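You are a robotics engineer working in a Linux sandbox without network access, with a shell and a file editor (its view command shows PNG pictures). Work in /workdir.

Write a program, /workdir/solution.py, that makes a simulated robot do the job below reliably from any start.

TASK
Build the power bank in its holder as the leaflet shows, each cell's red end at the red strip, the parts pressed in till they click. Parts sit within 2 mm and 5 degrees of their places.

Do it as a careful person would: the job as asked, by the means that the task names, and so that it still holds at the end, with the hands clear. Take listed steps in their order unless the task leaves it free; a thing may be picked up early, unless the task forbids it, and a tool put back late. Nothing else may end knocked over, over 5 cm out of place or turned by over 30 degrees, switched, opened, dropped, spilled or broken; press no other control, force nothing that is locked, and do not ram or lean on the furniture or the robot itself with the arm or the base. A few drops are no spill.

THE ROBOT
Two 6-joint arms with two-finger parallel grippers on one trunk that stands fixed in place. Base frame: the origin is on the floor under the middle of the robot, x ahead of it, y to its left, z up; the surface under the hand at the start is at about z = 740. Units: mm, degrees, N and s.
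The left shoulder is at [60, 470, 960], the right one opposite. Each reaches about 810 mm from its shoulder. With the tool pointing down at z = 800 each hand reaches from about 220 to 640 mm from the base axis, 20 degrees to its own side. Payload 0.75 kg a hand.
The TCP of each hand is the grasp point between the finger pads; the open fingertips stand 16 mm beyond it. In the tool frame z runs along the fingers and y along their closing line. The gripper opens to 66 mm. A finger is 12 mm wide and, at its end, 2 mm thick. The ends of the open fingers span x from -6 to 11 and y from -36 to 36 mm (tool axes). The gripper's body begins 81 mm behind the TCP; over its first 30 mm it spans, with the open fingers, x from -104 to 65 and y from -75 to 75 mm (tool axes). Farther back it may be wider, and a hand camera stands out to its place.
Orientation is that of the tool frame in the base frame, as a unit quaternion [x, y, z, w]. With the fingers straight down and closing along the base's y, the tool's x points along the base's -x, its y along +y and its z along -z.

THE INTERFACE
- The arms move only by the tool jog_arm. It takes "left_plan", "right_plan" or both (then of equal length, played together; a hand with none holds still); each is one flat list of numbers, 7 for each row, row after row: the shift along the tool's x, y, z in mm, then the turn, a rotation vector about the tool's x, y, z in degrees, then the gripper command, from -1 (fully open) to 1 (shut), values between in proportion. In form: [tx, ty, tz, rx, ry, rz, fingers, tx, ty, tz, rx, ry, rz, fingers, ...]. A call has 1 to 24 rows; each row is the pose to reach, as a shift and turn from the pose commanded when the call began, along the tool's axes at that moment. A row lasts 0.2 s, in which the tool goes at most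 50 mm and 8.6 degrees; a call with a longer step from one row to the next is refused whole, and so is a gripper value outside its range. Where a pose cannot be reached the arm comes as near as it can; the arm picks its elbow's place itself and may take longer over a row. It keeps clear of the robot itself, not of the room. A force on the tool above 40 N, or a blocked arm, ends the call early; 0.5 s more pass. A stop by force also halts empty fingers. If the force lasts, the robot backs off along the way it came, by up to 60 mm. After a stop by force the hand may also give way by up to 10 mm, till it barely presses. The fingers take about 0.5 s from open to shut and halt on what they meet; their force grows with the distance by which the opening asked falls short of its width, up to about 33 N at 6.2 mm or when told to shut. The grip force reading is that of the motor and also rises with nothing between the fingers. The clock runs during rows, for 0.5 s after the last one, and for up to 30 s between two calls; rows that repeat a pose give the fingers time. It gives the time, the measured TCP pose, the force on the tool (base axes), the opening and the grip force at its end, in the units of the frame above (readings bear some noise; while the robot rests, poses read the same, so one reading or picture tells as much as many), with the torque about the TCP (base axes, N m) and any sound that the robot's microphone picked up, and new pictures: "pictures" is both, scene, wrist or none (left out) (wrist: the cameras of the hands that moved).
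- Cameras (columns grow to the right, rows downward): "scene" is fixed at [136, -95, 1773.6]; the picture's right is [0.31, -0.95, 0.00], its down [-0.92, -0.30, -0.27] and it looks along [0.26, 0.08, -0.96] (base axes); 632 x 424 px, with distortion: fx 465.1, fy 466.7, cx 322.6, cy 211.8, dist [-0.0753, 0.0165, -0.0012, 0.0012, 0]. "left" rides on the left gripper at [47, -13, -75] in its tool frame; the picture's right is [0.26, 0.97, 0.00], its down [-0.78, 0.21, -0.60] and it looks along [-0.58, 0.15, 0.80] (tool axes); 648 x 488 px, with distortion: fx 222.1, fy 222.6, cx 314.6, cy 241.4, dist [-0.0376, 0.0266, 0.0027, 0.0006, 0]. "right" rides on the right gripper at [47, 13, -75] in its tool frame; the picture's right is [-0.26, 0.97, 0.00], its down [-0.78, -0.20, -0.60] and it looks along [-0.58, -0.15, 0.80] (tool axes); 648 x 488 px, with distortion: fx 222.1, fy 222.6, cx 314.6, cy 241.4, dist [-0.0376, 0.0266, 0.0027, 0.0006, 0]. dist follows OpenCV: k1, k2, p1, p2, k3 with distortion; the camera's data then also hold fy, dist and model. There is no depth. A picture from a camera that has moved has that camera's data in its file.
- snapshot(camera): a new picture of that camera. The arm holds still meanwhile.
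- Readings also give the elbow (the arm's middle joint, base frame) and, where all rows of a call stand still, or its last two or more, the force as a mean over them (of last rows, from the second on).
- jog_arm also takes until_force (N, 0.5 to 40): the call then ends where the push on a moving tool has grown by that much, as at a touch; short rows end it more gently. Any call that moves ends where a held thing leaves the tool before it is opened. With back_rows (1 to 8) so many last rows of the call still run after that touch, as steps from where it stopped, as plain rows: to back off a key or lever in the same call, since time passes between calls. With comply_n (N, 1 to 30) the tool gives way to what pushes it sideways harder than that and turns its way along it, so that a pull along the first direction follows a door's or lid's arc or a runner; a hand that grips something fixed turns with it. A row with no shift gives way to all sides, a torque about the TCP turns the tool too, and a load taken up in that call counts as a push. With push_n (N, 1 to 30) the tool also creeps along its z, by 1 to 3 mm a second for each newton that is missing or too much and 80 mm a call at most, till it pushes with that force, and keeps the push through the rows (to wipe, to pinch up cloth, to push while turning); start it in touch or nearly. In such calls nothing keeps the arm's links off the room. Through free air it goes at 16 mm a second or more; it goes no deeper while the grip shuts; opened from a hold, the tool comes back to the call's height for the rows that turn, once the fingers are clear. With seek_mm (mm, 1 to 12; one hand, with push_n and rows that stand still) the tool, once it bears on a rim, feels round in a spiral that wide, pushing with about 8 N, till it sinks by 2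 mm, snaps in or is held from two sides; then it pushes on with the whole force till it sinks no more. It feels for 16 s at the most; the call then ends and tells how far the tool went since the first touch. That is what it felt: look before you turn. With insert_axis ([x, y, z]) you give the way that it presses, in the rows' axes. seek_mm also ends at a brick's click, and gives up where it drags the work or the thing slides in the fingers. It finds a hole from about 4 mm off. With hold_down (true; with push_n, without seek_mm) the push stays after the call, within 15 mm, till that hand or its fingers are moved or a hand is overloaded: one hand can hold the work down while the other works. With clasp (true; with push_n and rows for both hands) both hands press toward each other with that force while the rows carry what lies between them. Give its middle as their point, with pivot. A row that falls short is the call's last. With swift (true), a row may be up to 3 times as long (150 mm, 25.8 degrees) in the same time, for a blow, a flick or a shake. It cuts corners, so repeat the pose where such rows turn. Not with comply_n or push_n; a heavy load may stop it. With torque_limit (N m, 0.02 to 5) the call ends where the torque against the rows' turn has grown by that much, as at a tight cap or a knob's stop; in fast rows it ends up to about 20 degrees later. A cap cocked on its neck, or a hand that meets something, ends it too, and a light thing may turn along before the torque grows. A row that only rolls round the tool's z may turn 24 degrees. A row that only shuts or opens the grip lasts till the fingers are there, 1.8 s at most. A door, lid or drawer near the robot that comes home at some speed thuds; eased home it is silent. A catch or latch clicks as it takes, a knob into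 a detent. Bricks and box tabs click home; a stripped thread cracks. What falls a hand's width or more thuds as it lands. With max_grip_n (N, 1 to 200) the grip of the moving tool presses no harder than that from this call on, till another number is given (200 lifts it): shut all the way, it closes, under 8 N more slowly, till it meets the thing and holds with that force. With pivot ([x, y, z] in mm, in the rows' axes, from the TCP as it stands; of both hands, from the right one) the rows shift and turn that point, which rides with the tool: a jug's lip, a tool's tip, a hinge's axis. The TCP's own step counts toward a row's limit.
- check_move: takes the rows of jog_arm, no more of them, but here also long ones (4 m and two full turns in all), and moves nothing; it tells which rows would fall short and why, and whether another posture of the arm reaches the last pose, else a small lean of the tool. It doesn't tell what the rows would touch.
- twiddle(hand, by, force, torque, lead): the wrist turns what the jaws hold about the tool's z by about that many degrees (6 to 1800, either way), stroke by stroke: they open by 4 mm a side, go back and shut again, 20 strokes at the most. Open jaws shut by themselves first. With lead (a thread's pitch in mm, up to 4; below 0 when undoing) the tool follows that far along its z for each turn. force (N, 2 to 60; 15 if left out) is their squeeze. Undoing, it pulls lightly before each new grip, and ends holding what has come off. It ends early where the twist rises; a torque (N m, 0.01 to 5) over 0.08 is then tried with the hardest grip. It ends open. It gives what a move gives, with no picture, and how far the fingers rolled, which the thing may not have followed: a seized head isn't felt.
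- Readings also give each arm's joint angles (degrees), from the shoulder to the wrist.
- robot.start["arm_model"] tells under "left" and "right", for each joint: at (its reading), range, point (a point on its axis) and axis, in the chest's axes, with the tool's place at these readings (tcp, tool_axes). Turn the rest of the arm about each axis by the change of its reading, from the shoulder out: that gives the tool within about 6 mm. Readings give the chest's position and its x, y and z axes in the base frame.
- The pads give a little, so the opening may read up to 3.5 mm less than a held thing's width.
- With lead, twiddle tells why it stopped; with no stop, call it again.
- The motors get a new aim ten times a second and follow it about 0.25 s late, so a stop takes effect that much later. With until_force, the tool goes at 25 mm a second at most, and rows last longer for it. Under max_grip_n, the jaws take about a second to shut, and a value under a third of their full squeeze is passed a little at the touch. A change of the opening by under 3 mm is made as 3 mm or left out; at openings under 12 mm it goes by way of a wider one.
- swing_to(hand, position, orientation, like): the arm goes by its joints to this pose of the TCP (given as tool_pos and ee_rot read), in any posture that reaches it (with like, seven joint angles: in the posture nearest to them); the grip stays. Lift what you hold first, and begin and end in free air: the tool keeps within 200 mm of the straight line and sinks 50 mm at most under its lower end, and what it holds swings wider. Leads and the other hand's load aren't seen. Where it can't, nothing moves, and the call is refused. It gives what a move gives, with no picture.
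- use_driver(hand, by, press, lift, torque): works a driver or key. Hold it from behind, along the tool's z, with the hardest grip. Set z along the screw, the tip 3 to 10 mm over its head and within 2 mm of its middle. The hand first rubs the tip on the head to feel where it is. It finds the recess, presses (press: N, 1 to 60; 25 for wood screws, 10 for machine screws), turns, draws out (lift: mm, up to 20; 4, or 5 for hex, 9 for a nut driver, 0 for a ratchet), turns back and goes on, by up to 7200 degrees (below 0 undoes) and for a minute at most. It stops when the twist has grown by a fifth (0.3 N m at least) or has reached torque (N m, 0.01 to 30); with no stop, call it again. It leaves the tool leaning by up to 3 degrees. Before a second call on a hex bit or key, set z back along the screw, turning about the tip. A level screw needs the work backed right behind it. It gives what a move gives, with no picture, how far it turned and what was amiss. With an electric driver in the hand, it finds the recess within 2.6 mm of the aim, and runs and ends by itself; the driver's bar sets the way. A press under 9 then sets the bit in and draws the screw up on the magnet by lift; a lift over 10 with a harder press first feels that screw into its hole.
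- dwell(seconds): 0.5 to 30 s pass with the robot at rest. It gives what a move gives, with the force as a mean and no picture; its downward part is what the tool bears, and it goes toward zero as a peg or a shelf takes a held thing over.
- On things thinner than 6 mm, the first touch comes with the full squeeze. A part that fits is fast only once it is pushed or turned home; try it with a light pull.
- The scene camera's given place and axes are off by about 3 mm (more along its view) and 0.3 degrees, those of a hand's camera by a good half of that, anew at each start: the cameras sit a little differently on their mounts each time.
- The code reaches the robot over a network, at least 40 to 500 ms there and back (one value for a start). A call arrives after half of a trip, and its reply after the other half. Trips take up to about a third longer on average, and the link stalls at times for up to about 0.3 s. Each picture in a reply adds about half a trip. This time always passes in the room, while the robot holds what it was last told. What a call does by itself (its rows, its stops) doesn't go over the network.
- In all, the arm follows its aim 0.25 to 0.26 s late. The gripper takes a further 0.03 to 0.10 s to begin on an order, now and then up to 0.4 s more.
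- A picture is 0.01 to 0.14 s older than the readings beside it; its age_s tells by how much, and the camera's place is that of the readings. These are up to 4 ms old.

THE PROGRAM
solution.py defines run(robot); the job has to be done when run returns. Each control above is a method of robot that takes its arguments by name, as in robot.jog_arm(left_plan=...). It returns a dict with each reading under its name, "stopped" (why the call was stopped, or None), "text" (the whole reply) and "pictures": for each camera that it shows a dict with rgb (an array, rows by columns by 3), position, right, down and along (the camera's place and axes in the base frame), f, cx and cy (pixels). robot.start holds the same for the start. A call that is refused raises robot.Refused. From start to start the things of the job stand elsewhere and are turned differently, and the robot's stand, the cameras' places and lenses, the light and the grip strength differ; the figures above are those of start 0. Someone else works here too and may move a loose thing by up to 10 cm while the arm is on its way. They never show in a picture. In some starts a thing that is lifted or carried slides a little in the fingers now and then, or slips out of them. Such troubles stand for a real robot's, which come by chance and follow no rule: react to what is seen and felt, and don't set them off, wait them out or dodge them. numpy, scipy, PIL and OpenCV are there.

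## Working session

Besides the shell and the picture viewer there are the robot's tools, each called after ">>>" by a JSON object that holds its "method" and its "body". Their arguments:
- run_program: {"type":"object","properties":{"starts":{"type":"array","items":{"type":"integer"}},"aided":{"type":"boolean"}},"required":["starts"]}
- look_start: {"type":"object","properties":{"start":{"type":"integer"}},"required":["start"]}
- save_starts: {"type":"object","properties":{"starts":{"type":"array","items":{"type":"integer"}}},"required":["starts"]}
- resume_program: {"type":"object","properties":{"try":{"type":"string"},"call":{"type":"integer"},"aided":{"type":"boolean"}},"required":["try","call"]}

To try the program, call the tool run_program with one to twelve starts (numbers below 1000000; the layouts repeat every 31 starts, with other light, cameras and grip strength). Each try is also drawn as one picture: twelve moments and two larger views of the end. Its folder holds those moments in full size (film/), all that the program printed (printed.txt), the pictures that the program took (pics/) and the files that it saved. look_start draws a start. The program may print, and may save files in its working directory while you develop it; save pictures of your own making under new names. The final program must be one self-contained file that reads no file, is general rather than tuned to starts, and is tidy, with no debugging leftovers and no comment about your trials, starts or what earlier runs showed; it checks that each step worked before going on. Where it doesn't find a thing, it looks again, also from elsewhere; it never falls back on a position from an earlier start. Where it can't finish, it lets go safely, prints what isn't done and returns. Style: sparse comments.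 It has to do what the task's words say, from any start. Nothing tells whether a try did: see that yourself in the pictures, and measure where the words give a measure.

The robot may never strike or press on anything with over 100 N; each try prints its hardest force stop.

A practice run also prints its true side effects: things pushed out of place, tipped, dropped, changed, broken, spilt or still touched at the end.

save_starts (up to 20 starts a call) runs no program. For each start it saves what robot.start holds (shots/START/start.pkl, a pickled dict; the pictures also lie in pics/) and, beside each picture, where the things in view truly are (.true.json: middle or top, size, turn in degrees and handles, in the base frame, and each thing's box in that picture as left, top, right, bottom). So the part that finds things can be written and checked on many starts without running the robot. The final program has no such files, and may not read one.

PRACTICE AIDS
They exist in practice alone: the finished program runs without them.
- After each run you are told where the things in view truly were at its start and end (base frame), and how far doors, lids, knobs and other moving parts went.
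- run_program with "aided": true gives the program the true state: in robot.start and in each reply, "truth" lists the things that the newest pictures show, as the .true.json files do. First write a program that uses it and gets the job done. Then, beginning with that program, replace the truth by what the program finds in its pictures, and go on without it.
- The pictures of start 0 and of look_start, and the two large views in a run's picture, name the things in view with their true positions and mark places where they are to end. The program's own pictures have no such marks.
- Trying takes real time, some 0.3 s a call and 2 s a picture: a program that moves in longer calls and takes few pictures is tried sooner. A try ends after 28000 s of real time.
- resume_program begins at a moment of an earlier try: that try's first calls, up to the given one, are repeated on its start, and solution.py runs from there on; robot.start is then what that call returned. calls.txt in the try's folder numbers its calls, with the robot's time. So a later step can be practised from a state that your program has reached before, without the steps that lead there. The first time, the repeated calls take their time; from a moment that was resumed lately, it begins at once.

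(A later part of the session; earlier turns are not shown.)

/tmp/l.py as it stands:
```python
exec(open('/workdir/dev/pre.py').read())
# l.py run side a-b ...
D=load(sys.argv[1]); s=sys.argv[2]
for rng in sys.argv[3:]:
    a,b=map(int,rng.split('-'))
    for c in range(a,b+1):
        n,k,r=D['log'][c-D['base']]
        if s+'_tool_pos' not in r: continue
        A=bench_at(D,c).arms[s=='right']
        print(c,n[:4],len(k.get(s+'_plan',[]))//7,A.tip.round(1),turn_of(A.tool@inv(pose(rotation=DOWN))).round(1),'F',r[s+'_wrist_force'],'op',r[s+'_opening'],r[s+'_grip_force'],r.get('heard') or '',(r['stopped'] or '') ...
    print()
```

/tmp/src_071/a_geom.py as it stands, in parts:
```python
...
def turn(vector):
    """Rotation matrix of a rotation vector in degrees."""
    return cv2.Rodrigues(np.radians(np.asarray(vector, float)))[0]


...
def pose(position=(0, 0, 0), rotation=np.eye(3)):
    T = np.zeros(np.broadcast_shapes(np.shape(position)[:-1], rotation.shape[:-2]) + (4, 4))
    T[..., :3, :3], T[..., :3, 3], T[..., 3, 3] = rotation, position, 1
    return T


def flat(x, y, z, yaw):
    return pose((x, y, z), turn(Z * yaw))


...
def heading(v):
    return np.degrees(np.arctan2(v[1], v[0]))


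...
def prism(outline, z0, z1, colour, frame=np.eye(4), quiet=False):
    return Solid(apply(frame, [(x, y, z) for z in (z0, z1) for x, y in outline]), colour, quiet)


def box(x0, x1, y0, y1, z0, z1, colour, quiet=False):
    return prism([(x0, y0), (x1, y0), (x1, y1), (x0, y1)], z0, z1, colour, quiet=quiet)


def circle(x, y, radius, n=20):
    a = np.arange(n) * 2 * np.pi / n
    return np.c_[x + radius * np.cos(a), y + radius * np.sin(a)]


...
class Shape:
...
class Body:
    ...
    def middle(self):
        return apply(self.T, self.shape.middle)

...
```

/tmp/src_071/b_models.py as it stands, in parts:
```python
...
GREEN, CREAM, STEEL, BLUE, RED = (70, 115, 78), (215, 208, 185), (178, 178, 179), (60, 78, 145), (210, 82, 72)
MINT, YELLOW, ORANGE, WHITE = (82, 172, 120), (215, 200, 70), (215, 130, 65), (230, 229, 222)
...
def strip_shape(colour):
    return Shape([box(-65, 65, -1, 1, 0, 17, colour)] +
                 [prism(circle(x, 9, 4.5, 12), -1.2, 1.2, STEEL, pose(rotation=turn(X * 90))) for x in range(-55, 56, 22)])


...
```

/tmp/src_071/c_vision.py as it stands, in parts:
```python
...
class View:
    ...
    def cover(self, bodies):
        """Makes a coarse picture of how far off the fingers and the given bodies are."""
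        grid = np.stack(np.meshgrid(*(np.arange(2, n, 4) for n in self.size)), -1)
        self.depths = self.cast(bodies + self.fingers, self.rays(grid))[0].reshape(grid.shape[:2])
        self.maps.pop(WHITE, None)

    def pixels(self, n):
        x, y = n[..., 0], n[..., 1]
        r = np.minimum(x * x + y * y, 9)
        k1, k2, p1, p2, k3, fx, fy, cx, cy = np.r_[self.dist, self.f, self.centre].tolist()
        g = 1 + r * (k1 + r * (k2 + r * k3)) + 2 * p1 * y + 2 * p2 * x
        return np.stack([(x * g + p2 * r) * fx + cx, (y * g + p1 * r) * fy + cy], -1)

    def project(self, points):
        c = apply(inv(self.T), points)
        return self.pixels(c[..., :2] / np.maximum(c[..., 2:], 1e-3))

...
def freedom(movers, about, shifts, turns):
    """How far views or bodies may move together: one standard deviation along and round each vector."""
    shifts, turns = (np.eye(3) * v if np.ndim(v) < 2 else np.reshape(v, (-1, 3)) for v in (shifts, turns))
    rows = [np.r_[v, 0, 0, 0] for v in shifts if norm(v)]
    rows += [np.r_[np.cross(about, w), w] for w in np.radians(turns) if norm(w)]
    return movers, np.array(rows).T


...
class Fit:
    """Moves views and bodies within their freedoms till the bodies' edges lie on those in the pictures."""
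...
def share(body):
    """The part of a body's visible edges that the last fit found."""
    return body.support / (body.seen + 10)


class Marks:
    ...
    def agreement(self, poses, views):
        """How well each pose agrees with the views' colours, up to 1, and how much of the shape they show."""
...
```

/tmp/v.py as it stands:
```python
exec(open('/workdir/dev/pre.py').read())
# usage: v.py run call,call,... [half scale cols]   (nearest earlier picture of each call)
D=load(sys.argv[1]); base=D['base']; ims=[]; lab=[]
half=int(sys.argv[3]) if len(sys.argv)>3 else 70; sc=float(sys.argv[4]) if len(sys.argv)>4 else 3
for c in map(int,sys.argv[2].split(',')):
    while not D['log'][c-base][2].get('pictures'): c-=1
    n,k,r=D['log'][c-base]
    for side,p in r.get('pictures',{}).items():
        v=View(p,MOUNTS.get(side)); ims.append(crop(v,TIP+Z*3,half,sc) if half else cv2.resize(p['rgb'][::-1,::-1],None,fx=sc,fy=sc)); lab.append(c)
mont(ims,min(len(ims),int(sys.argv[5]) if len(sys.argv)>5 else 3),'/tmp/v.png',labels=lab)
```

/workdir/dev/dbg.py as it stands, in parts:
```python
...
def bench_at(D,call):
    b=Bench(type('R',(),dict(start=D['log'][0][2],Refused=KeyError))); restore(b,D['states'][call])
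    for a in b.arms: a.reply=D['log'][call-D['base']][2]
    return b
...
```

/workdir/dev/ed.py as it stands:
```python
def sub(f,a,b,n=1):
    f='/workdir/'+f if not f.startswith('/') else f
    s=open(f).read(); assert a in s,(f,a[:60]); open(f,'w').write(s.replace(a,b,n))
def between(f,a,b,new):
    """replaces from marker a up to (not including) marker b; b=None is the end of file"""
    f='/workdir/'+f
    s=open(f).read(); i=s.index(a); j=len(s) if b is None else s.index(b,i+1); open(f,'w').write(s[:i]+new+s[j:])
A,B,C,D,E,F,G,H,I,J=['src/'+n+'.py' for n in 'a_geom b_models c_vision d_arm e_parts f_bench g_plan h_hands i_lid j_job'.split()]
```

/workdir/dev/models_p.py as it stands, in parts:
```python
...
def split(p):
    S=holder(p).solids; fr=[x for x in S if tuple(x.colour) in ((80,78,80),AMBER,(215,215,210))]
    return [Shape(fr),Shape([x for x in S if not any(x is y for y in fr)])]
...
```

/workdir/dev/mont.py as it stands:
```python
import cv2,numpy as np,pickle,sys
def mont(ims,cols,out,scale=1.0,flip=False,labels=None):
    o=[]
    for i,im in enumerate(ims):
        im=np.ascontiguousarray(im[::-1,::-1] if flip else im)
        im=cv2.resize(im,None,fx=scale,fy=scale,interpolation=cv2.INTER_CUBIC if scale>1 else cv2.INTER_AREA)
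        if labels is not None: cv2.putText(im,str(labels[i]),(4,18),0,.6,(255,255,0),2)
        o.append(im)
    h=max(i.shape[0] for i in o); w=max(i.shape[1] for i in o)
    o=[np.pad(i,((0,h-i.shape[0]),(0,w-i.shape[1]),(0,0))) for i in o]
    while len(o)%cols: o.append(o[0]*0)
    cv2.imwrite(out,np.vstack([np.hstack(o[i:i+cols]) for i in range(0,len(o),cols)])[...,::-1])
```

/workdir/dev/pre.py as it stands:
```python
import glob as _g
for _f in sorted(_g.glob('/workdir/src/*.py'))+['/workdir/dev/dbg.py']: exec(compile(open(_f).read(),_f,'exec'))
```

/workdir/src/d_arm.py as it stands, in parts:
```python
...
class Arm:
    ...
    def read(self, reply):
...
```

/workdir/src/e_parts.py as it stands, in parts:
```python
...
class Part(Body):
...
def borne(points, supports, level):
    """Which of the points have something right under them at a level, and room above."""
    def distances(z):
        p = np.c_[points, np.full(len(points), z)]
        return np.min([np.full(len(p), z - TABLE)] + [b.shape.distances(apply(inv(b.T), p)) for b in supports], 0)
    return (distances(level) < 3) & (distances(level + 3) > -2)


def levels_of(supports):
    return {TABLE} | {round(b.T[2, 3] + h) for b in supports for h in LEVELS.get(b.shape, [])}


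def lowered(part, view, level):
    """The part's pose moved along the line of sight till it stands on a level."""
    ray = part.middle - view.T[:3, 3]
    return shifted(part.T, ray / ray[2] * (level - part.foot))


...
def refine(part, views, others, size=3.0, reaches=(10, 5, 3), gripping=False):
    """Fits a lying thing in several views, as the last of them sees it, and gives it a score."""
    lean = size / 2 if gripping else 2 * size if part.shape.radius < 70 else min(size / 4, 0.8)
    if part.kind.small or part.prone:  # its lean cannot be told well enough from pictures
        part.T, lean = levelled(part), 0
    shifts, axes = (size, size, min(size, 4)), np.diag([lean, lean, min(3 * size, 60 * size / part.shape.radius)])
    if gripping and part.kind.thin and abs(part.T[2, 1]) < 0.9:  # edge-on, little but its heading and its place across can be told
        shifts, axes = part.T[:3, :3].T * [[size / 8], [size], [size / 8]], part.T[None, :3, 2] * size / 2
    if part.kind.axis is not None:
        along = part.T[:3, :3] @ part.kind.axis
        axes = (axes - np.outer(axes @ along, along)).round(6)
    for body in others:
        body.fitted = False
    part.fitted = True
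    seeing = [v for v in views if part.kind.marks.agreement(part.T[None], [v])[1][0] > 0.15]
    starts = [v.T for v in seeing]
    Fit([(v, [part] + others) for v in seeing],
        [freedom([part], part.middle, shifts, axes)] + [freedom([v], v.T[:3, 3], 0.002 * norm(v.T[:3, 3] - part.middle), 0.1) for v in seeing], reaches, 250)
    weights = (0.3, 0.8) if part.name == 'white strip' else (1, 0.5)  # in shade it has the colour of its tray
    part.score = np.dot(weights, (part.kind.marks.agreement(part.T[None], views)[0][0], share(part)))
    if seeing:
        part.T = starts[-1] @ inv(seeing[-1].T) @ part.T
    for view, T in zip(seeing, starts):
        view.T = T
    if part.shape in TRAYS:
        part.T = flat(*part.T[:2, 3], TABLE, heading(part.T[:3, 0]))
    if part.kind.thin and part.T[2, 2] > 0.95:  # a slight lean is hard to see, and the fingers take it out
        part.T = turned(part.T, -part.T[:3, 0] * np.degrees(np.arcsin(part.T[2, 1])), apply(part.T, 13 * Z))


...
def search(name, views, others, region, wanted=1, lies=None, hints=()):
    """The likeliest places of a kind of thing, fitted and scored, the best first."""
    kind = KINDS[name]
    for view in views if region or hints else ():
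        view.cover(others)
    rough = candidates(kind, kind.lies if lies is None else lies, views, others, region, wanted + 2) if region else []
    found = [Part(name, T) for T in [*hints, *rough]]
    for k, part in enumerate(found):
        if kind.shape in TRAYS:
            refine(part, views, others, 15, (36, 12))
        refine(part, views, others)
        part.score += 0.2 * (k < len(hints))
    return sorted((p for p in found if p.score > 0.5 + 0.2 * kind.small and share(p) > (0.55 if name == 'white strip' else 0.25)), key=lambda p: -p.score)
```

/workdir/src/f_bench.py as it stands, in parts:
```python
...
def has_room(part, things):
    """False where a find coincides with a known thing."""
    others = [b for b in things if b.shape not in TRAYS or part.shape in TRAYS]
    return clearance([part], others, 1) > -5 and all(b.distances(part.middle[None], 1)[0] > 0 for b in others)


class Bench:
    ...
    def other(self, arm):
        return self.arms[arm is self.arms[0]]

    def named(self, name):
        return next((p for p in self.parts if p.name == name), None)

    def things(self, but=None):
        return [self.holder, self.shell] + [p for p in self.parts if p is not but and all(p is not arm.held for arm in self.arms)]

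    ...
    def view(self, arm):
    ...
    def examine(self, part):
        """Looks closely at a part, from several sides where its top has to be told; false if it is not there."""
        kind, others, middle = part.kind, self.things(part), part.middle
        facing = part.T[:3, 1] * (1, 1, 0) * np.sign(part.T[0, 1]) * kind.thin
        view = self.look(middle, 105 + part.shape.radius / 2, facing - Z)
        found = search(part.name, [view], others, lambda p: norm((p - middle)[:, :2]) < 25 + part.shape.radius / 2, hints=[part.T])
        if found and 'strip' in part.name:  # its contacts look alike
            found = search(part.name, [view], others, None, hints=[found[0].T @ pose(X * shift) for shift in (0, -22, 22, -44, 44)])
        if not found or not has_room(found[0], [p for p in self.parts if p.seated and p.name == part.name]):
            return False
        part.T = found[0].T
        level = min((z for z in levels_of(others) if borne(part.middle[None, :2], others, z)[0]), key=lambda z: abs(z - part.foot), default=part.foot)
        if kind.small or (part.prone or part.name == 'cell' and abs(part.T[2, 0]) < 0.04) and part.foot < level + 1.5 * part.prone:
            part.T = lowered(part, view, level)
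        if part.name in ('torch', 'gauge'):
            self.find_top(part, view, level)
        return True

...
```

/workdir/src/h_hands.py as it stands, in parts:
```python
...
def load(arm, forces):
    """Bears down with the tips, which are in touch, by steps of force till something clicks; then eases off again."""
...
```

View /tmp/v.png

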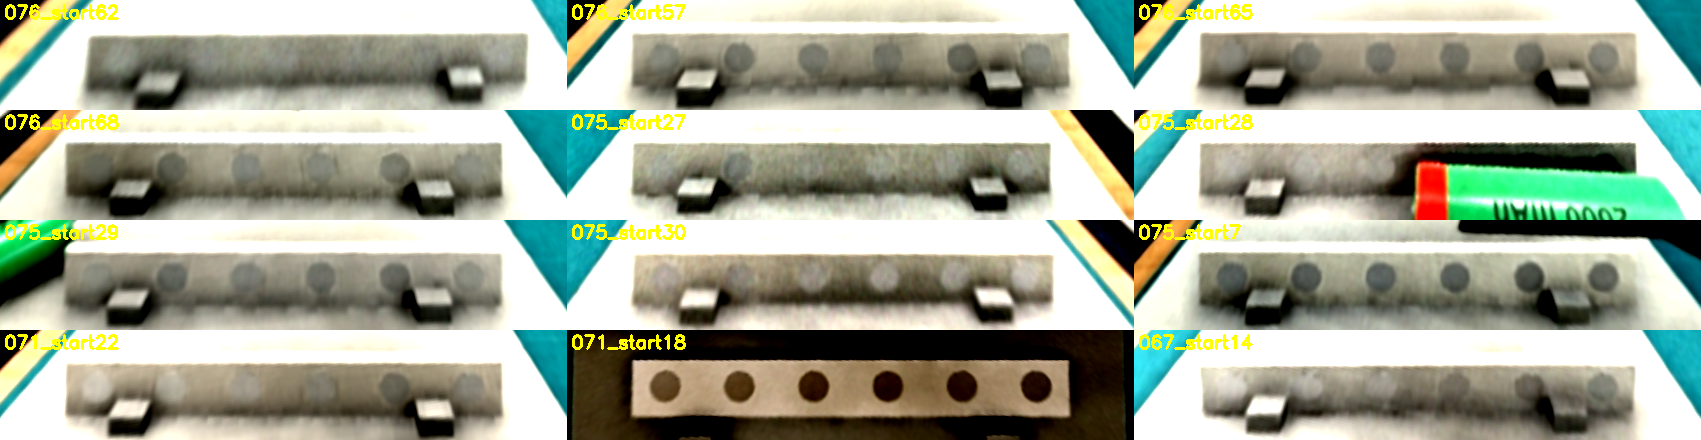

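```bash
cd /workdir; awk '$1>=547' runs/076_start62/trace.txt | cut -c1-150 | grep -v bearing | head -24; python /tmp/l.py 076_start62 left 478-492 555-585 | cut -c1-170
```

```text
547  load False 1 [-0.  -0.5 -0. ] [-2.9, 6.3, 22.9] 
549  touch [-1.3 -1.5  7.9] ends [ 0.5 -3.8  9.1] [-3.1  0.8  6.7] true [451 -86 772] t7 y-90 758-786
552 SETBACK in seat stopped in row 5 (left hand): the force on the tool passed its limit at 47 N (the readings are from after the 
556 SETBACK in recover stopped in row 5 (left hand): the force on the tool passed its limit at 46 N (the readings are from after the 
558 SETBACK in recover stopped in row 6 (left hand): the force on the tool passed its limit at 46 N (the readings are from after the 
561 PLAN white strip pass:l/28@9 seat:r/24@56
565  refit [2.3 4.5 0.5] [ 0. -0. -0.] sc 0.46 sh 0.45 [383.9  -9.2 761.3] z[-0.04 -0.04  0.83] h-29 true [408 -24 758] t15 y-31 740-777
566  refit [-0.5 -1.  -0. ] [-0.  0. -0.] sc 0.56 sh 0.60 [383.4 -10.2 761.3] z[-0.04 -0.04  0.83] h-29 true [407 -25 758] t15 y-32 740-777
576 SETBACK in pick stopped in row 4 (left hand): the force on the tool passed its limit at 44 N (the readings are from after the 
577 SETBACK in recover stopped in row 4 (left hand): the force on the tool passed its limit at 40 N (the readings are from after the 
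578 SETBACK in recover stopped in row 4 (left hand): the force on the tool passed its limit at 40 N (the readings are from after the 
579 SETBACK in recover stopped in row 5 (left hand): the force on the tool passed its limit at 47 N (the readings are from after the 
580 SETBACK in recover stopped in row 4 (left hand): the force on the tool passed its limit at 62 N (the readings are from after the 
581 SETBACK in recover stopped in row 4 (left hand): the force on the tool passed its limit at 45 N (the readings are from after the 
582 SETBACK in recover stopped in row 4 (left hand): the force on the tool passed its limit at 48 N (the readings are from after the 
583 SETBACK in recover stopped in row 4 (left hand): the force on the tool passed its limit at 45 N (the readings are from after the 
584 SETBACK in recover stopped in row 4 (left hand): the force on the tool passed its limit at 46 N (the readings are from after the 
585 SETBACK in recover stopped in row 4 (left hand): the force on the tool passed its limit at 45 N (the readings are from after the 
586 SETBACK in recover stopped in row 4 (left hand): the force on the tool passed its limit at 45 N (the readings are from after the 
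587 SETBACK in recover stopped in row 4 (left hand): the force on the tool passed its limit at 50 N (the readings are from after the 
478 jog_ 6 [446.8 -63.  773.4] [-28.5  17.4  86.5] F [-6.8, 1.2, 4.6] op 0.8 32.8  
479 jog_ 5 [446.8 -62.9 772.7] [-28.5  17.6  86.6] F [3.5, -7.6, 1.7] op 0.8 32.9  
480 jog_ 5 [445.8 -61.7 772.8] [-28.5  17.2  86.1] F [12.2, -14.4, -4.1] op 0.8 33.2  
481 jog_ 7 [446.8 -64.  771.7] [-28.7  17.7  86.4] F [-16.6, 17.0, 9.3] op 0.9 32.7  
482 jog_ 3 [446.7 -64.5 770.8] [-28.7  17.8  86.5] F [-9.2, 8.1, 10.1] op 0.9 32.8  
483 jog_ 2 [446.6 -64.5 771. ] [-28.7  17.8  86.4] F [-14.4, 13.4, 7.7] op 0.9 32.9  
486 jog_ 7 [447.3 -64.3 776.5] [-28.3  17.7  87. ] F [8.3, -12.1, -9.9] op 0.9 33.4  
487 swin 0 [447.3 -64.3 776.5] [-28.3  17.7  87. ] F [7.5, -11.6, -8.2] op 0.9 33.0  
488 jog_ 0 [447.3 -64.3 776.5] [-28.3  17.7  87. ] F [5.0, -9.0, -7.4] op 0.9 32.6  
489 jog_ 0 [447.3 -64.3 776.5] [-28.3  17.7  87. ] F [5.3, -9.3, -8.8] op 0.9 33.5  
490 jog_ 8 [449.4 -63.1 812.1] [-28.   17.   86.9] F [-1.9, -0.1, -6.6] op 0.9 32.5  
491 swin 0 [449.8 -63.  812.6] [-28.1  16.9  86.9] F [-4.7, 2.0, -1.9] op 0.9 33.3  
492 jog_ 6 [453.2 -64.9 794.4] [-28.7  17.   87.7] F [-5.5, 6.1, 2.7] op 0.8 33.6  

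555 jog_ 0 [445.3 -72.5 774. ] [-27.9  18.3  84.2] F [-0.3, 0.9, 2.4] op 1.1 33.4  
556 jog_ 10 [445.4 -74.  774.3] [-30.7  23.1  82.4] F [-0.9, 1.9, 3.7] op 1.5 33.2  stopped in row 5 (left hand): the force 
557 swin 0 [445.4 -74.  774.3] [-30.7  23.1  82.4] F [-2.2, 2.4, 3.3] op 1.5 33.1  
558 jog_ 10 [445.  -74.3 775.5] [-34.   29.5  80.3] F [-13.2, 12.4, 3.4] op 1.7 32.4  stopped in row 6 (left hand): the force 
559 swin 0 [445.  -74.3 775.5] [-34.   29.5  80.3] F [-13.4, 13.3, 4.4] op 1.7 32.6  
560 jog_ 9 [444.7 -65.  775.3] [-36.1  34.4  77.7] F [9.7, -16.8, 6.7] op 2.3 33.7  
561 swin 0 [444.7 -65.  775.6] [-36.2  34.5  78.1] F [1.2, -0.9, 5.8] op 2.1 33.6  
562 jog_ 24 [384.4 -36.2 856.9] [-28.3 -11.1 -29.1] F [8.8, -9.6, -4.0] op 0.8 32.9  
563 jog_ 24 [380.8 -12.6 830.7] [  12.9  -22.3 -135.5] F [-4.0, 7.3, 1.3] op 0.8 33.0  
564 jog_ 17 [391.6 -17.6 759. ] [-34.6  -6.7 145.8] F [-5.3, 9.1, 15.0] op 0.9 32.4  
565 jog_ 0 [391.6 -17.6 759. ] [-34.6  -6.7 145.8] F [-6.6, 10.8, 14.5] op 0.8 33.1  
566 jog_ 0 [391.6 -17.6 759. ] [-34.6  -6.7 145.8] F [-4.0, 8.9, 13.6] op 0.8 33.4  
567 jog_ 0 [391.6 -17.6 759. ] [-34.6  -6.7 145.8] F [-4.9, 7.7, 14.2] op 0.8 32.7  
568 jog_ 0 [391.6 -17.6 759. ] [-34.6  -6.7 145.8] F [-5.6, 8.7, 12.4] op 0.8 32.9  
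569 jog_ 0 [391.6 -17.6 759. ] [-34.6  -6.7 145.8] F [-4.7, 6.2, 12.6] op 0.8 32.6  
570 jog_ 0 [391.6 -17.6 759. ] [-34.6  -6.7 145.8] F [-4.2, 5.7, 13.2] op 0.8 33.0  
571 jog_ 0 [391.6 -17.6 759. ] [-34.6  -6.7 145.8] F [-4.2, 4.9, 12.9] op 0.8 33.1  
572 jog_ 0 [391.6 -17.6 759. ] [-34.6  -6.7 145.8] F [-3.4, 5.4, 12.7] op 0.8 32.9  
573 jog_ 0 [391.6 -17.6 759. ] [-34.6  -6.7 145.8] F [-3.4, 4.9, 13.4] op 0.8 33.1  
574 jog_ 0 [391.6 -17.6 759. ] [-34.6  -6.7 145.8] F [-2.7, 5.6, 12.9] op 0.9 33.2  
575 jog_ 3 [391.2 -16.  750. ] [-33.8  -7.5 145.4] F [0.8, -1.8, 5.9] op 15.8 0.1  
576 jog_ 10 [392.9 -16.  749.2] [-37.2  -8.1 143.2] F [-2.2, 6.0, 4.0] op 15.6 0.0  stopped in row 4 (left hand): the force 
577 jog_ 10 [394.8 -16.7 749.6] [-39.8  -8.5 142. ] F [-3.9, 5.1, 2.7] op 15.6 0.0  stopped in row 4 (left hand): the force 
578 jog_ 10 [398.4 -18.6 749.9] [-43.5  -8.8 139.8] F [-1.3, 1.5, 1.4] op 15.6 0.0  stopped in row 4 (left hand): the force 
579 jog_ 10 [411.7 -23.1 753.1] [-51.8  -8.3 135.5] F [-2.2, 2.4, 7.5] op 14.8 0.0  stopped in row 5 (left hand): the force 
580 jog_ 9 [414.6 -25.9 757.5] [-56.6  -7.6 134.3] F [-3.8, 8.4, 3.9] op 15.6 0.0  stopped in row 4 (left hand): the force 
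581 jog_ 9 [422.7 -32.1 763.4] [-63.5  -6.9 131.9] F [-2.2, 3.6, 1.5] op 15.6 0.1  stopped in row 4 (left hand): the force 
582 jog_ 9 [429.9 -35.1 769. ] [-71.8  -6.  129.3] F [0.0, 1.4, 1.4] op 15.4 0.0  stopped in row 4 (left hand): the force 
583 jog_ 9 [429.2 -38.8 773.8] [-75.4  -6.2 126.6] F [0.3, -1.1, 0.9] op 15.4 0.2  stopped in row 4 (left hand): the force 
584 jog_ 9 [428.2 -39.2 778.6] [-77.7  -6.7 125.3] F [-0.4, -0.5, 0.1] op 16.0 0.6  stopped in row 4 (left hand): the force 
585 jog_ 9 [427.  -40.1 783.4] [-80.   -7.  123.8] F [0.3, 0.6, 0.8] op 15.6 0.0  stopped in row 4 (left hand): the force 
```

```bash
cd /workdir; ls runs/076_start62/ runs/076_start62/film; rm -f /tmp/v.png; python /tmp/v.py 076_start62 538,549,564,565 0 0.75 3; grep -n "^55[0-9]\|^56[0-5]" runs/076_start62/calls.txt | cut -c1-200
```

```text
runs/076_start62/:
calls.txt
film
film.png
log.pkl
pics
printed.txt
solution.py
states.pkl
trace.txt

runs/076_start62/film:
00_0s.png
01_47s.png
02_81s.png
03_124s.png
04_210s.png
05_296s.png
06_371s.png
07_515s.png
08_713s.png
09_937s.png
10_1041s.png
11_1198s.png
550:550 1124.3 s jog_arm
551:551 1124.5 s snapshot
552:552 1126.4 s jog_arm
553:553 1127.3 s swing_to
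554:554 1132.8 s jog_arm
555:555 1133.8 s jog_arm
556:556 1135.5 s jog_arm
557:557 1136.4 s swing_to
558:558 1138.1 s jog_arm
559:559 1139.0 s swing_to
560:560 1141.6 s jog_arm
561:561 1142.5 s swing_to
562:562 1149.3 s jog_arm
563:563 1154.8 s jog_arm
564:564 1158.8 s jog_arm
565:565 1163.9 s jog_arm
```

View /tmp/v.png

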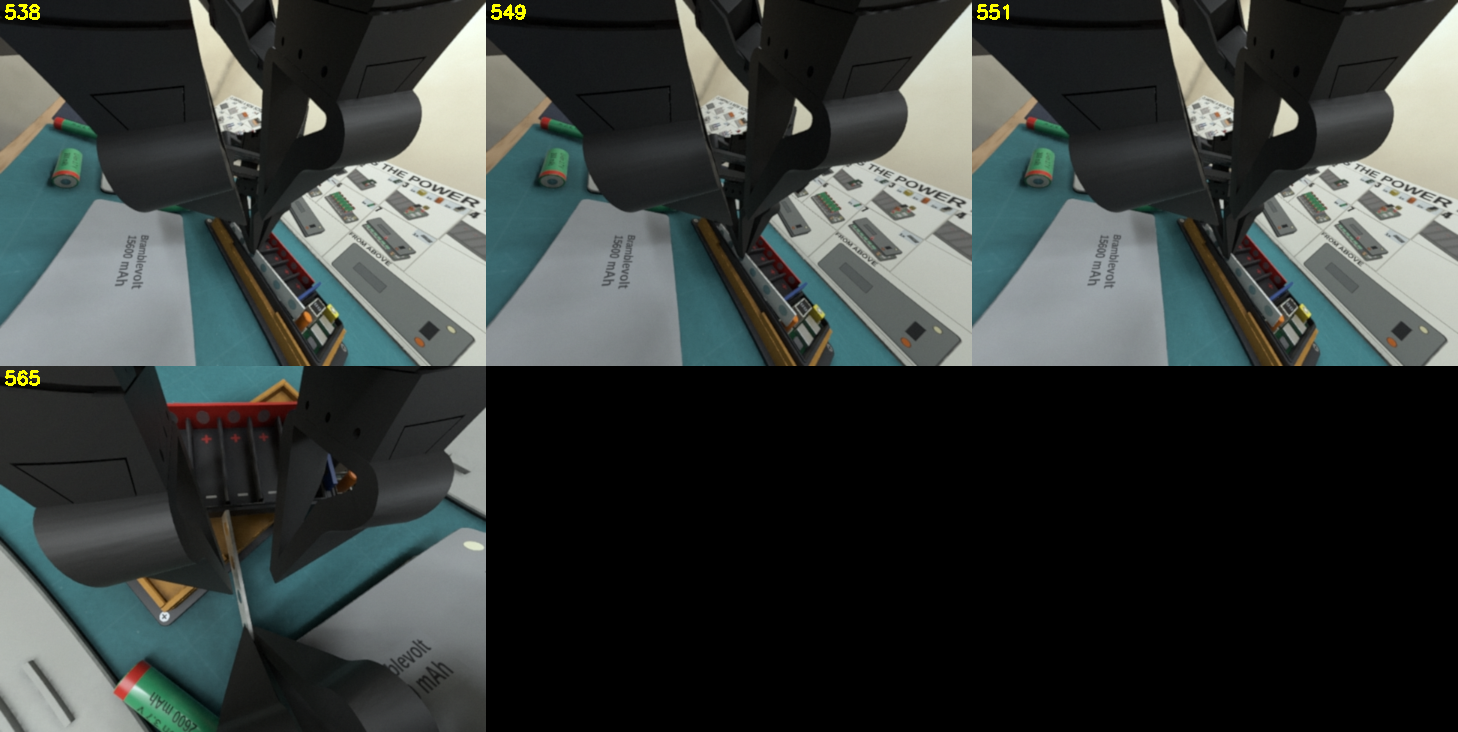

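```bash
cd /workdir; rm -rf /tmp/src_076; cp -r src /tmp/src_076; cat dev/ed.py | head -30; ./e <<'EOF'
K='src/hh_awkward.py'
sub(E,"""    if gripping and part.kind.thin and abs(part.T[2, 1]) < 0.9:""","""    if part.level:  # from the side, a slope is easily taken for a turn
        axes = np.array([lean * part.T[:3, 0], axes[2]])
    if gripping and part.kind.thin and abs(part.T[2, 1]) < 0.9:""")
sub(E,"""    part.score = np.dot(weights, (part.kind.marks.agreement(part.T[None], views)[0][0], share(part)))
""","""    part.score = np.dot(weights, (part.kind.marks.agreement(part.T[None], views)[0][0], share(part))) - 0.1 * (part.kind.thin and not level)
""")
sub(E,"""    if part.level:  #""","""    if level := part.kind.thin and abs(part.T[2, 0]) < 0.01:  #""")
sub(E,"""    found = [Part(name, T) for T in [*hints, *rough]]
""","""    found = [Part(name, T) for T in [*hints, *rough] + [T @ pose(rotation=turn(Y)) for T in rough if kind.thin and T[2, 2] > 0.5]]
""")
sub(F,"""hints=[found[0].T @ pose(X * shift) for shift in (0, -22, 22, -44, 44)])""","""hints=[found[0].T @ pose(X * shift) for shift in range(-44, 45, 11)])""")
EOF
cat > /tmp/ex.py <<'EOF'
exec(open('/workdir/dev/pre.py').read())
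import re
for run in sys.argv[1:]:
  for d in sorted(glob.glob('/workdir/runs/'+run)):
    tr=open(d+'/trace.txt').read(); D=None
    for m in re.finditer(r'(\d+) EXAMINE (white strip|red strip|guard) True (.*)',tr):
        c=int(m.group(1)); D=D or load(d.split('/')[-1]); b=bench_at(D,c); r=D['log'][c-D['base']][2]; p=b.named(m.group(2))
        if not p or not r.get('pictures'): continue
        old=bench_at(D,c+1).named(m.group(2)).T
        for A in b.arms:
            if A.side in r['pictures']:
                A.reply=r; b.other(A).reply=r; v=b.view(A); b.look=lambda *a,**k:v; t=time.time()
                if abs(p.T[2,0])<0.1 and p.T[2,2]>0.9: p.T=flat(*p.T[:3,3],heading(p.T[:3,0]))
                ok=b.examine(p)
                print(d[-11:],c,p.name[:5],ok,p.middle.round(1),p.T[:3,2].round(2),'h%.1f'%(heading(p.T[:3,0])%180),'| was',m.group(3)[:78],flush=True)
EOF
python /tmp/ex.py '076*' '075*'
```

```text
def sub(f,a,b,n=1):
    f='/workdir/'+f if not f.startswith('/') else f
    s=open(f).read(); assert a in s,(f,a[:60]); open(f,'w').write(s.replace(a,b,n))
def between(f,a,b,new):
    """replaces from marker a up to (not including) marker b; b=None is the end of file"""
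    f='/workdir/'+f
    s=open(f).read(); i=s.index(a); j=len(s) if b is None else s.index(b,i+1); open(f,'w').write(s[:i]+new+s[j:])
A,B,C,D,E,F,G,H,I,J=['src/'+n+'.py' for n in 'a_geom b_models c_vision d_arm e_parts f_bench g_plan h_hands i_lid j_job'.split()]
076_start57 216 guard True [ 550.5 -163.7  752.8] [ 0. -0.  1.] h94.0 | was [ 550.5 -163.6  752.8] z[-0.    0.01  1.  ] h94 true [ 556 -163  754] t0 y-86 
076_start57 253 red s True [591.5 249.6 754.5] [-0. -0.  1.] h89.8 | was [591.5 249.5 754.5] z[ 0. -0.  1.] h90 true [597 251 754] t0 y-90 746-763
076_start57 293 white True [545.8 250.1 754.2] [ 0. -0.  1.] h90.0 | was [545.9 250.  754. ] z[ 0. -0.  1.] h90 true [551 251 754] t0 y-90 746-763
076_start62 280 guard True [ 435.4 -261.3  753.3] [ 0. -0.  1.] h101.1 | was [ 435.4 -261.3  753.4] z[-0.  0.  1.] h101 true [ 436 -268  754] t0 y-80 746-7
076_start62 314 red s True [572.2 157.5 753.9] [-0.  0.  1.] h90.7 | was [572.1 157.5 753.9] z[-0.    0.01  1.  ] h90 true [578 150 754] t0 y-90 746-76
076_start62 369 white True [518.9 162.5 760.8] [-0.  0.  1.] h90.7 | was [526.6 168.3 752.6] z[0.01 0.08 1.  ] h86 true [532 150 754] t0 y-90 746-763
076_start65 231 guard True [ 628.6 -237.6  753.9] [-0.  0.  1.] h94.8 | was [ 628.6 -237.6  754.1] z[-0.    0.01  1.  ] h95 true [ 629 -229  754] t0 y-85 
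076_start65 268 red s True [632.6 191.7 755. ] [-0. -0.  1.] h89.1 | was [632.9 191.7 754.7] z[-0.   -0.01  1.  ] h89 true [628 200 754] t0 y-90 746-76
076_start65 325 white True [586.  192.9 754.5] [-0. -0.  1.] h89.4 | was [585.9 192.7 754.6] z[-0.   -0.01  1.  ] h90 true [581 201 754] t0 y-90 746-76
076_start68 297 guard True [ 609.5 -227.4  752.5] [-0.  0.  1.] h95.4 | was [ 609.5 -227.3  752.6] z[ 0. -0.  1.] h95 true [ 611 -222  754] t0 y-84 746-76
076_start68 336 red s True [650.  199.5 754.3] [ 0. -0.  1.] h93.1 | was [650.1 199.5 754.2] z[ 0. -0.  1.] h93 true [648 206 754] t0 y-86 746-763
076_start68 395 white True [603.6 197.5 753.9] [ 0. -0.  1.] h93.2 | was [603.5 197.4 754. ] z[ 0. -0.  1.] h93 true [601 204 754] t0 y-86 746-763
075_start27 390 guard True [ 567.1 -245.4  752.8] [-0. -0.  1.] h78.3 | was [ 567.2 -245.4  752.7] z[0.   0.01 1.  ] h78 true [ 568 -249  754] t0 y-103 74
075_start27 422 red s True [609.  208.5 754.8] [-0. -0.  1.] h89.2 | was [609.3 208.3 754.5] z[-0.   -0.01  1.  ] h90 true [614 206 754] t0 y-91 746-76
075_start27 465 white True [561.7 200.1 756.1] [-0. -0.  1.] h89.2 | was [559.4 210.8 758.5] z[ 0.   -0.03  1.  ] h91 true [568 207 754] t0 y-91 746-76
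075_start28 280 guard True [ 516.8 -262.   752. ] [0. 0. 1.] h89.1 | was [ 516.9 -262.   752. ] z[0. 0. 1.] h89 true [ 521 -251  754] t0 y-90 746-763
075_start28 315 red s True [609.8 181.3 755.2] [-0.  0.  1.] h92.6 | was [609.7 181.1 755.2] z[ 0. -0.  1.] h93 true [602 194 754] t0 y-86 746-763
075_start28 357 white True [564.2 179.  754.9] [ 0. -0.  1.] h92.7 | was [564.3 178.8 754.8] z[ 0.   -0.01  1.  ] h93 true [556 191 754] t0 y-86 746-76
075_start29 203 guard True [ 521.  -248.4  753.8] [0. 0. 1.] h85.6 | was [ 521.  -248.4  753.8] z[0. 0. 1.] h86 true [ 524 -250  754] t0 y-95 746-763
075_start29 238 red s True [635.5 188.5 755.1] [-0. -0.  1.] h87.9 | was [635.8 188.4 754.7] z[-0.   -0.01  1.  ] h88 true [640 187 754] t0 y-92 746-76
075_start29 280 white True [591.1 189.7 754.7] [-0. -0.  1.] h87.6 | was [591.  189.7 754.8] z[-0. -0.  1.] h88 true [595 188 754] t0 y-93 746-763
075_start30 450 guard True [ 589.8 -195.4  754.2] [-0. -0.  1.] h89.1 | was [ 589.9 -195.4  754.2] z[0. 0. 1.] h89 true [ 587 -197  754] t0 y-91 746-763
075_start30 482 red s True [632.1 252.2 755. ] [ 0. -0.  1.] h90.0 | was [632.1 252.1 755. ] z[ 0. -0.  1.] h90 true [630 251 754] t0 y-90 746-763
075_start30 520 white True [581.6 263.  758.4] [ 0. -0.  1.] h90.0 | was [582.1 252.3 757.9] z[ 0.   -0.04  1.  ] h92 true [583 251 754] t0 y-90 746-76
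/075_start7 289 guard True [ 529.5 -245.4  754. ] [-0. -0.  1.] h73.0 | was [ 529.5 -245.4  754. ] z[0. 0. 1.] h73 true [ 524 -246  754] t0 y-107 746-763
/075_start7 323 red s True [644.8 203.8 755.7] [-0. -0.  1.] h89.4 | was [644.6 203.8 755.9] z[-0. -0.  1.] h89 true [639 203 754] t0 y-91 746-763
/075_start7 389 white True [599.2 204.  755.2] [-0. -0.  1.] h89.0 | was [599.2 204.  755.3] z[-0. -0.  1.] h89 true [593 204 754] t0 y-91 746-763
```

```bash
cd /workdir; ./e <<'EOF'
sub(B,"""def strip_shape(colour):
    return Shape([box(-65, 65, -1, 1, 0, 17, colour)] +
                 [prism(circle(x, 9, 4.5, 12), -1.2, 1.2, STEEL, pose(rotation=turn(X * 90))) for x in range(-55, 56, 22)])
""","""def strip_shape(colour):
    \"\"\"On white the contacts look darker or lighter with the light, so they are left out there.\"\"\"
    return Shape([box(-65, 65, -1, 1, 0, 17, colour)] +
                 [prism(circle(x, 9, 4.5, 12), -1.2, 1.2, STEEL, pose(rotation=turn(X * 90))) for x in range(-55, 56, 22) if colour != WHITE])
""")
EOF
sed -i 's/(white strip|red strip|guard)/(white strip)/; s/,.| was.,m.group(3)\[:78\]/,"sc %.2f"%p.score,"| was",m.group(3)[:78]/' /tmp/ex.py; python /tmp/ex.py '076*' '075*' '071*' '067*' '066*' 2>&1 | cut -c1-170
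```

```text
076_start57 293 white True [545.9 250.1 753.8] [-0. -0.  1.] h90.0 sc 0.00 | was [545.9 250.  754. ] z[ 0. -0.  1.] h90 true [551 251 754] t0 y-90 746-763
076_start62 369 white True [525.8 157.7 753.6] [-0.    0.01  1.  ] h90.4 sc 0.00 | was [526.6 168.3 752.6] z[0.01 0.08 1.  ] h86 true [532 150 754] t0 y-90 746-763
076_start65 325 white True [585.9 193.1 754.5] [-0. -0.  1.] h89.4 sc 0.00 | was [585.9 192.7 754.6] z[-0.   -0.01  1.  ] h90 true [581 201 754] t0 y-90 746-76
076_start68 395 white True [603.3 197.5 754.2] [ 0. -0.  1.] h93.2 sc 0.00 | was [603.5 197.4 754. ] z[ 0. -0.  1.] h93 true [601 204 754] t0 y-86 746-763
075_start27 465 white True [560.  212.  757.9] [-0. -0.  1.] h89.2 sc 0.00 | was [559.4 210.8 758.5] z[ 0.   -0.03  1.  ] h91 true [568 207 754] t0 y-91 746-76
075_start28 357 white True [564.3 179.2 754.8] [ 0. -0.  1.] h92.7 sc 0.00 | was [564.3 178.8 754.8] z[ 0.   -0.01  1.  ] h93 true [556 191 754] t0 y-86 746-76
075_start29 280 white True [591.  189.9 754.8] [-0. -0.  1.] h87.5 sc 0.00 | was [591.  189.7 754.8] z[-0. -0.  1.] h88 true [595 188 754] t0 y-93 746-763
075_start30 520 white True [582.3 253.7 757.6] [-0. -0.  1.] h90.0 sc 0.00 | was [582.1 252.3 757.9] z[ 0.   -0.04  1.  ] h92 true [583 251 754] t0 y-90 746-76
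/075_start7 389 white True [597.4 202.9 756.5] [0. 0. 1.] h89.0 sc 0.00 | was [599.2 204.  755.3] z[-0. -0.  1.] h89 true [593 204 754] t0 y-91 746-763
071_start17 391 white True [541.4 243.9 753.4] [ 0. -0.  1.] h92.8 sc 0.00 | was [541.3 243.8 753.6] z[ 0. -0.  1.] h93 true [543 245 754] t0 y-87 746-763
071_start18 405 white True [579.6  94.  747. ] [-1.  0.  0.] h89.8 sc 0.00 | was [579.8  93.9 746.6] z[-1.    0.    0.03] h-90 true [577  95 747] t90 y-90 746-
071_start18 406 white True [578.3  95.1 747. ] [-1.    0.02  0.  ] h89.0 sc 0.00 | was [578.9  94.5 746.8] z[-1.    0.    0.01] h-90 true [577  95 747] t90 y-90 746-
071_start18 407 white True [578.2  96.3 747. ] [-1.    0.02  0.  ] h88.9 sc 0.00 | was [578.7  94.1 746.7] z[-1.    0.01  0.02] h-91 true [577  95 747] t90 y-90 746-
071_start18 408 white True [578.3  96.5 747. ] [-1.    0.02  0.  ] h89.0 sc 0.00 | was [578.8  94.3 746.7] z[-1.    0.01  0.02] h-90 true [577  95 747] t90 y-90 746-
071_start20 399 white True [535.8 253.4 753.3] [-0.  0.  1.] h90.3 sc 0.00 | was [535.6 253.3 753.6] z[ 0. -0.  1.] h90 true [532 250 754] t0 y-90 746-763
071_start22 376 white True [579.2 250.1 754.2] [ 0. -0.  1.] h90.2 sc 0.00 | was [579.2 250.  754.3] z[ 0.   -0.01  1.  ] h91 true [581 250 754] t0 y-90 746-76
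071_start23 407 white True [555.6 202.4 753.4] [-0. -0.  1.] h89.0 sc 0.00 | was [555.5 201.4 753.6] z[ 0.   -0.02  1.  ] h90 true [553 195 754] t0 y-92 746-76
071_start25 454 white True [573.7 352.3 752.8] [ 0. -0.  1.] h90.4 sc 0.00 | was [573.9 330.3 752.7] z[ 0.   -0.01  1.  ] h91 true [581 350 754] t0 y-90 746-76
071_start25 567 white True [450.2  73.5 750.4] [-0.  0.  1.] h90.7 sc 0.00 | was [450.   73.5 750.6] z[ 0. -0.  1.] h-89 true [456  71 748] t0 y90 740-757
067_start14 412 white True [557.4 232.1 753.7] [0. 0. 1.] h85.6 sc 0.00 | was [557.2 232.1 754.1] z[0. 0. 1.] h86 true [552 237 754] t6 y-94 746-763
067_start21 296 white True [604.  205.8 753.4] [0. 0. 1.] h89.3 sc 0.00 | was [603.9 205.8 753.5] z[0. 0. 1.] h89 true [604 202 754] t0 y-91 746-763
067_start24 349 white True [583.  296.8 753.8] [-0. -0.  1.] h89.4 sc 0.00 | was [583.  296.7 753.8] z[-0. -0.  1.] h90 true [581 300 754] t0 y-90 746-763
/067_start9 392 white True [538.2 190.5 754.2] [-0.  0.  1.] h92.5 sc 0.00 | was [538.1 190.2 754.1] z[ 0. -0.  1.] h93 true [532 186 754] t10 y-88 746-763
066_start10 360 white True [528.4 250.8 755. ] [ 0. -0.  1.] h90.2 sc 0.00 | was [528.5 250.4 755. ] z[ 0.   -0.01  1.  ] h91 true [532 250 754] t0 y-90 746-76
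/066_start7 733 white True [598.2 205.  754.5] [0. 0. 1.] h89.2 sc 0.00 | was [598.3 204.9 755. ] z[-0. -0.  1.] h89 true [593 204 754] t0 y-91 746-763
/066_start8 408 white True [588.7 192.9 754.5] [0. 0. 1.] h89.1 sc 0.00 | was [588.7 192.8 754.6] z[-0. -0.  1.] h89 true [582 200 754] t0 y-90 746-763
/066_start9 399 white True [537.9 184.  754.5] [ 0. -0.  1.] h92.7 sc 0.00 | was [538.3 190.1 753.8] z[ 0. -0.  1.] h93 true [532 186 754] t10 y-88 746-763
```

```bash
cd /workdir; ./e <<'EOF'
between(F,"""        if found and 'strip' in part.name:""","""        if part.name in ('torch', 'gauge'):
            self.find_top""","""        if not found or not has_room(found[0], [p for p in self.parts if p.seated and p.name == part.name]):
            return False
        part.T = found[0].T
        level = min((z for z in levels_of(others) if borne(part.middle[None, :2], others, z)[0]), key=lambda z: abs(z - part.foot), default=part.foot)
        if 'strip' in part.name:  # little but its ends tells where it is lengthwise
            T = lowered(part, view, level) if abs(part.foot - level) < 8 else part.T
            part.T = (search(part.name, [view], others, None, hints=[T @ pose(X * shift) for shift in range(-44, 45, 4)]) + found)[0].T
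        if kind.small or (part.prone or part.name == 'cell' and abs(part.T[2, 0]) < 0.04) and part.foot < level + 1.5 * part.prone:
            part.T = lowered(part, view, level)
""")
EOF
sed -i 's/"sc %.2f"%p.score/"%.1fs"%(time.time()-t)/' /tmp/ex.py; python /tmp/ex.py '076*62' '075*27' '075*30' '075*7' '071*18' '071*25' '067*9' '066*9' 2>&1 | cut -c1-170
```

```text
076_start62 369 white True [522.  154.7 757.5] [-0.    0.01  1.  ] h90.4 1.3s | was [526.6 168.3 752.6] z[0.01 0.08 1.  ] h86 true [532 150 754] t0 y-90 746-763
075_start27 465 white True [563.5 209.4 754.3] [-0. -0.  1.] h89.2 1.2s | was [559.4 210.8 758.5] z[ 0.   -0.03  1.  ] h91 true [568 207 754] t0 y-91 746-76
075_start30 520 white True [585.  252.2 754.7] [-0. -0.  1.] h90.0 1.2s | was [582.1 252.3 757.9] z[ 0.   -0.04  1.  ] h92 true [583 251 754] t0 y-90 746-76
075_start27 465 white True [563.5 209.4 754.3] [-0. -0.  1.] h89.2 1.2s | was [559.4 210.8 758.5] z[ 0.   -0.03  1.  ] h91 true [568 207 754] t0 y-91 746-76
/075_start7 389 white True [597.5 203.  756.4] [0. 0. 1.] h89.0 1.1s | was [599.2 204.  755.3] z[-0. -0.  1.] h89 true [593 204 754] t0 y-91 746-763
071_start18 405 white True [579.6  94.  747. ] [-1.  0.  0.] h89.8 1.1s | was [579.8  93.9 746.6] z[-1.    0.    0.03] h-90 true [577  95 747] t90 y-90 746-
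071_start18 406 white True [578.3  95.1 747. ] [-1.    0.02  0.  ] h89.0 1.6s | was [578.9  94.5 746.8] z[-1.    0.    0.01] h-90 true [577  95 747] t90 y-90 746-
071_start18 407 white True [578.2  96.  747. ] [-1.    0.02  0.  ] h88.8 1.5s | was [578.7  94.1 746.7] z[-1.    0.01  0.02] h-91 true [577  95 747] t90 y-90 746-
071_start18 408 white True [578.2  96.1 747. ] [-1.    0.02  0.  ] h89.0 1.7s | was [578.8  94.3 746.7] z[-1.    0.01  0.02] h-90 true [577  95 747] t90 y-90 746-
071_start25 454 white True [573.8 352.4 752.8] [ 0. -0.  1.] h90.4 1.3s | was [573.9 330.3 752.7] z[ 0.   -0.01  1.  ] h91 true [581 350 754] t0 y-90 746-76
071_start25 567 white True [450.3  73.5 750.4] [-0. -0.  1.] h90.7 1.2s | was [450.   73.5 750.6] z[ 0. -0.  1.] h-89 true [456  71 748] t0 y90 740-757
/067_start9 392 white True [534.3 187.1 757.9] [-0.  0.  1.] h92.5 1.4s | was [538.1 190.2 754.1] z[ 0. -0.  1.] h93 true [532 186 754] t10 y-88 746-763
/066_start9 399 white True [538.3 190.1 753.7] [-0.  0.  1.] h92.7 1.9s | was [538.3 190.1 753.8] z[ 0. -0.  1.] h93 true [532 186 754] t10 y-88 746-763
```

```bash
cd /workdir; grep -n "def overlay" -A22 dev/dbg.py; cat > /tmp/ex2.py <<'EOF'
exec(open('/workdir/dev/pre.py').read())
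ims=[]
for run,c in (('076_start62',369),('067_start9',392)):
    D=load(run); b=bench_at(D,c); r=D['log'][c-D['base']][2]; p=b.named('white strip'); others=b.things(p)
    A=next(A for A in b.arms if A.side in r['pictures']); A.reply=r; b.other(A).reply=r; v=b.view(A); v.cover(others)
    p.T=flat(*p.T[:2,3],746,heading(p.T[:3,0]))
    f=search(p.name,[v],others,None,hints=[p.T]); p.T=f[0].T; T=lowered(p,v,746); seen=[]
    for s in range(-16,17,4):
        q=Part(p.name,T@pose(X*s)); refine(q,[v],others)
        print(run,s,q.middle.round(1),'sc %.3f sh %.3f agree %.3f'%(q.score,share(q),q.kind.marks.agreement(q.T[None],[v])[0][0]),'%.0f/%.0f'%(q.support,q.seen))
        seen.append(q)
    seen.sort(key=lambda q:-q.score)
    for q in (seen[0],min(seen,key=lambda q:abs(q.middle[2]-754.5))):
        fit=Fit([(v,[q]+others)],[freedom([q],q.middle,0.01,0.01)],(3,),250); m=fit.matches[0]
        im=cv2.resize(np.clip((v.rgb-150)*2+128,0,255).astype(np.uint8),None,fx=3.5,fy=3.5,interpolation=cv2.INTER_CUBIC)
        for px,g in zip(v.pixels(m['n']),m['good']): cv2.circle(im,tuple(((px+0.5)*3.5-0.5).round().astype(int).tolist()),2,(0,255,0) if g else (255,0,0),-1)
        c0=(v.project(q.middle[None])[0]*3.5).astype(int); ims.append(im[c0[1]-170:c0[1]+170,max(c0[0]-480,0):max(c0[0]-480,0)+960])
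mont(ims,2,'/tmp/v.png')
EOF
rm -f /tmp/v.png; python /tmp/ex2.py
```

```text
5:def overlay(view,bodies,scale=2,crop=None,gam=.7,m=None):
6-    im=(255*(view.rgb.clip(0,255)/255.)**gam).astype(np.uint8)
7-    im=cv2.resize(im,None,fx=scale,fy=scale,interpolation=cv2.INTER_CUBIC)
8-    if m is None: m=view.edge_points(bodies,3000); good=np.ones(len(m['n']),bool)
9-    else: good=m['good']
10-    px=(view.pixels(m['n'])+.5)*scale-.5
11-    for p,g in zip(px,good): cv2.circle(im,tuple(int(round(v*16)) for v in p),8,(255,255,0) if g else (255,0,255),-1,cv2.LINE_8,4)
12-    if crop is not None:
13-        c,w,h=crop; c=view.project(c)*scale; x=int(np.clip(c[0]-w/2,0,im.shape[1]-w)); y=int(np.clip(c[1]-h/2,0,im.shape[0]-h)); im=im[y:y+h,x:x+w]
14-    return im
15-def paramfit(build,p,keys,fits,pick,prior=2.0):
16-    """one Gauss-Newton step on shape parameters with the fits' freedoms eliminated; build(p)->list of shapes, pick(body)->index or None"""
17-    base=build(p); D=[]
18-    for k in keys:
19-        q=type(p)(p); q[k]+=1e-3; D.append([(a.points-b.points)/1e-3 for a,b in zip(build(q),base)])
20-    H=np.eye(len(keys))/prior**2; g=np.zeros(len(keys))
21-    for fit in fits:
22-        Js,Ks,r,w=[],[],[],[]
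23-        for m in fit.matches:
24-            K=np.zeros((len(m['J']),len(keys)))
25-            for b,body in enumerate(m['bodies']):
26-                j=pick(body)
27-                if j is None: continue
076_start62 -16 [521.4 178.5 757.8] sc 0.602 sh 0.769 agree -0.045 572/734
076_start62 -12 [523.  173.9 756.2] sc 0.636 sh 0.814 agree -0.058 587/712
076_start62 -8 [521.8 172.5 757.5] sc 0.627 sh 0.803 agree -0.045 593/729
076_start62 -4 [522.3 170.5 756.9] sc 0.646 sh 0.828 agree -0.071 601/715
076_start62 0 [523.5 161.8 755.8] sc 0.672 sh 0.878 agree -0.072 642/721
076_start62 4 [522.1 160.3 757.4] sc 0.693 sh 0.912 agree -0.083 683/739
076_start62 8 [525.8 157.5 753.8] sc 0.757 sh 0.959 agree -0.038 515/527
076_start62 12 [522.  154.5 757.5] sc 0.711 sh 0.904 agree -0.052 687/751
076_start62 16 [523.8 153.  755.6] sc 0.693 sh 0.881 agree -0.041 647/725
067_start9 -16 [535.3 202.5 756.3] sc 0.646 sh 0.868 agree -0.191 605/687
067_start9 -12 [536.4 195.6 755.5] sc 0.663 sh 0.902 agree -0.215 623/681
067_start9 -8 [536.3 191.7 755.7] sc 0.694 sh 0.945 agree -0.214 647/675
067_start9 -4 [538.  190.3 754.1] sc 0.723 sh 0.976 agree -0.198 656/662
067_start9 0 [534.3 187.  757.9] sc 0.694 sh 0.945 agree -0.201 664/692
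067_start9 4 [537.5 184.6 754.8] sc 0.685 sh 0.921 agree -0.181 619/662
067_start9 8 [537.7 184.5 754.7] sc 0.687 sh 0.917 agree -0.181 617/663
067_start9 12 [535.4 178.9 757.1] sc 0.631 sh 0.852 agree -0.162 591/684
067_start9 16 [536.  173.7 756.7] sc 0.610 sh 0.819 agree -0.143 568/684
```

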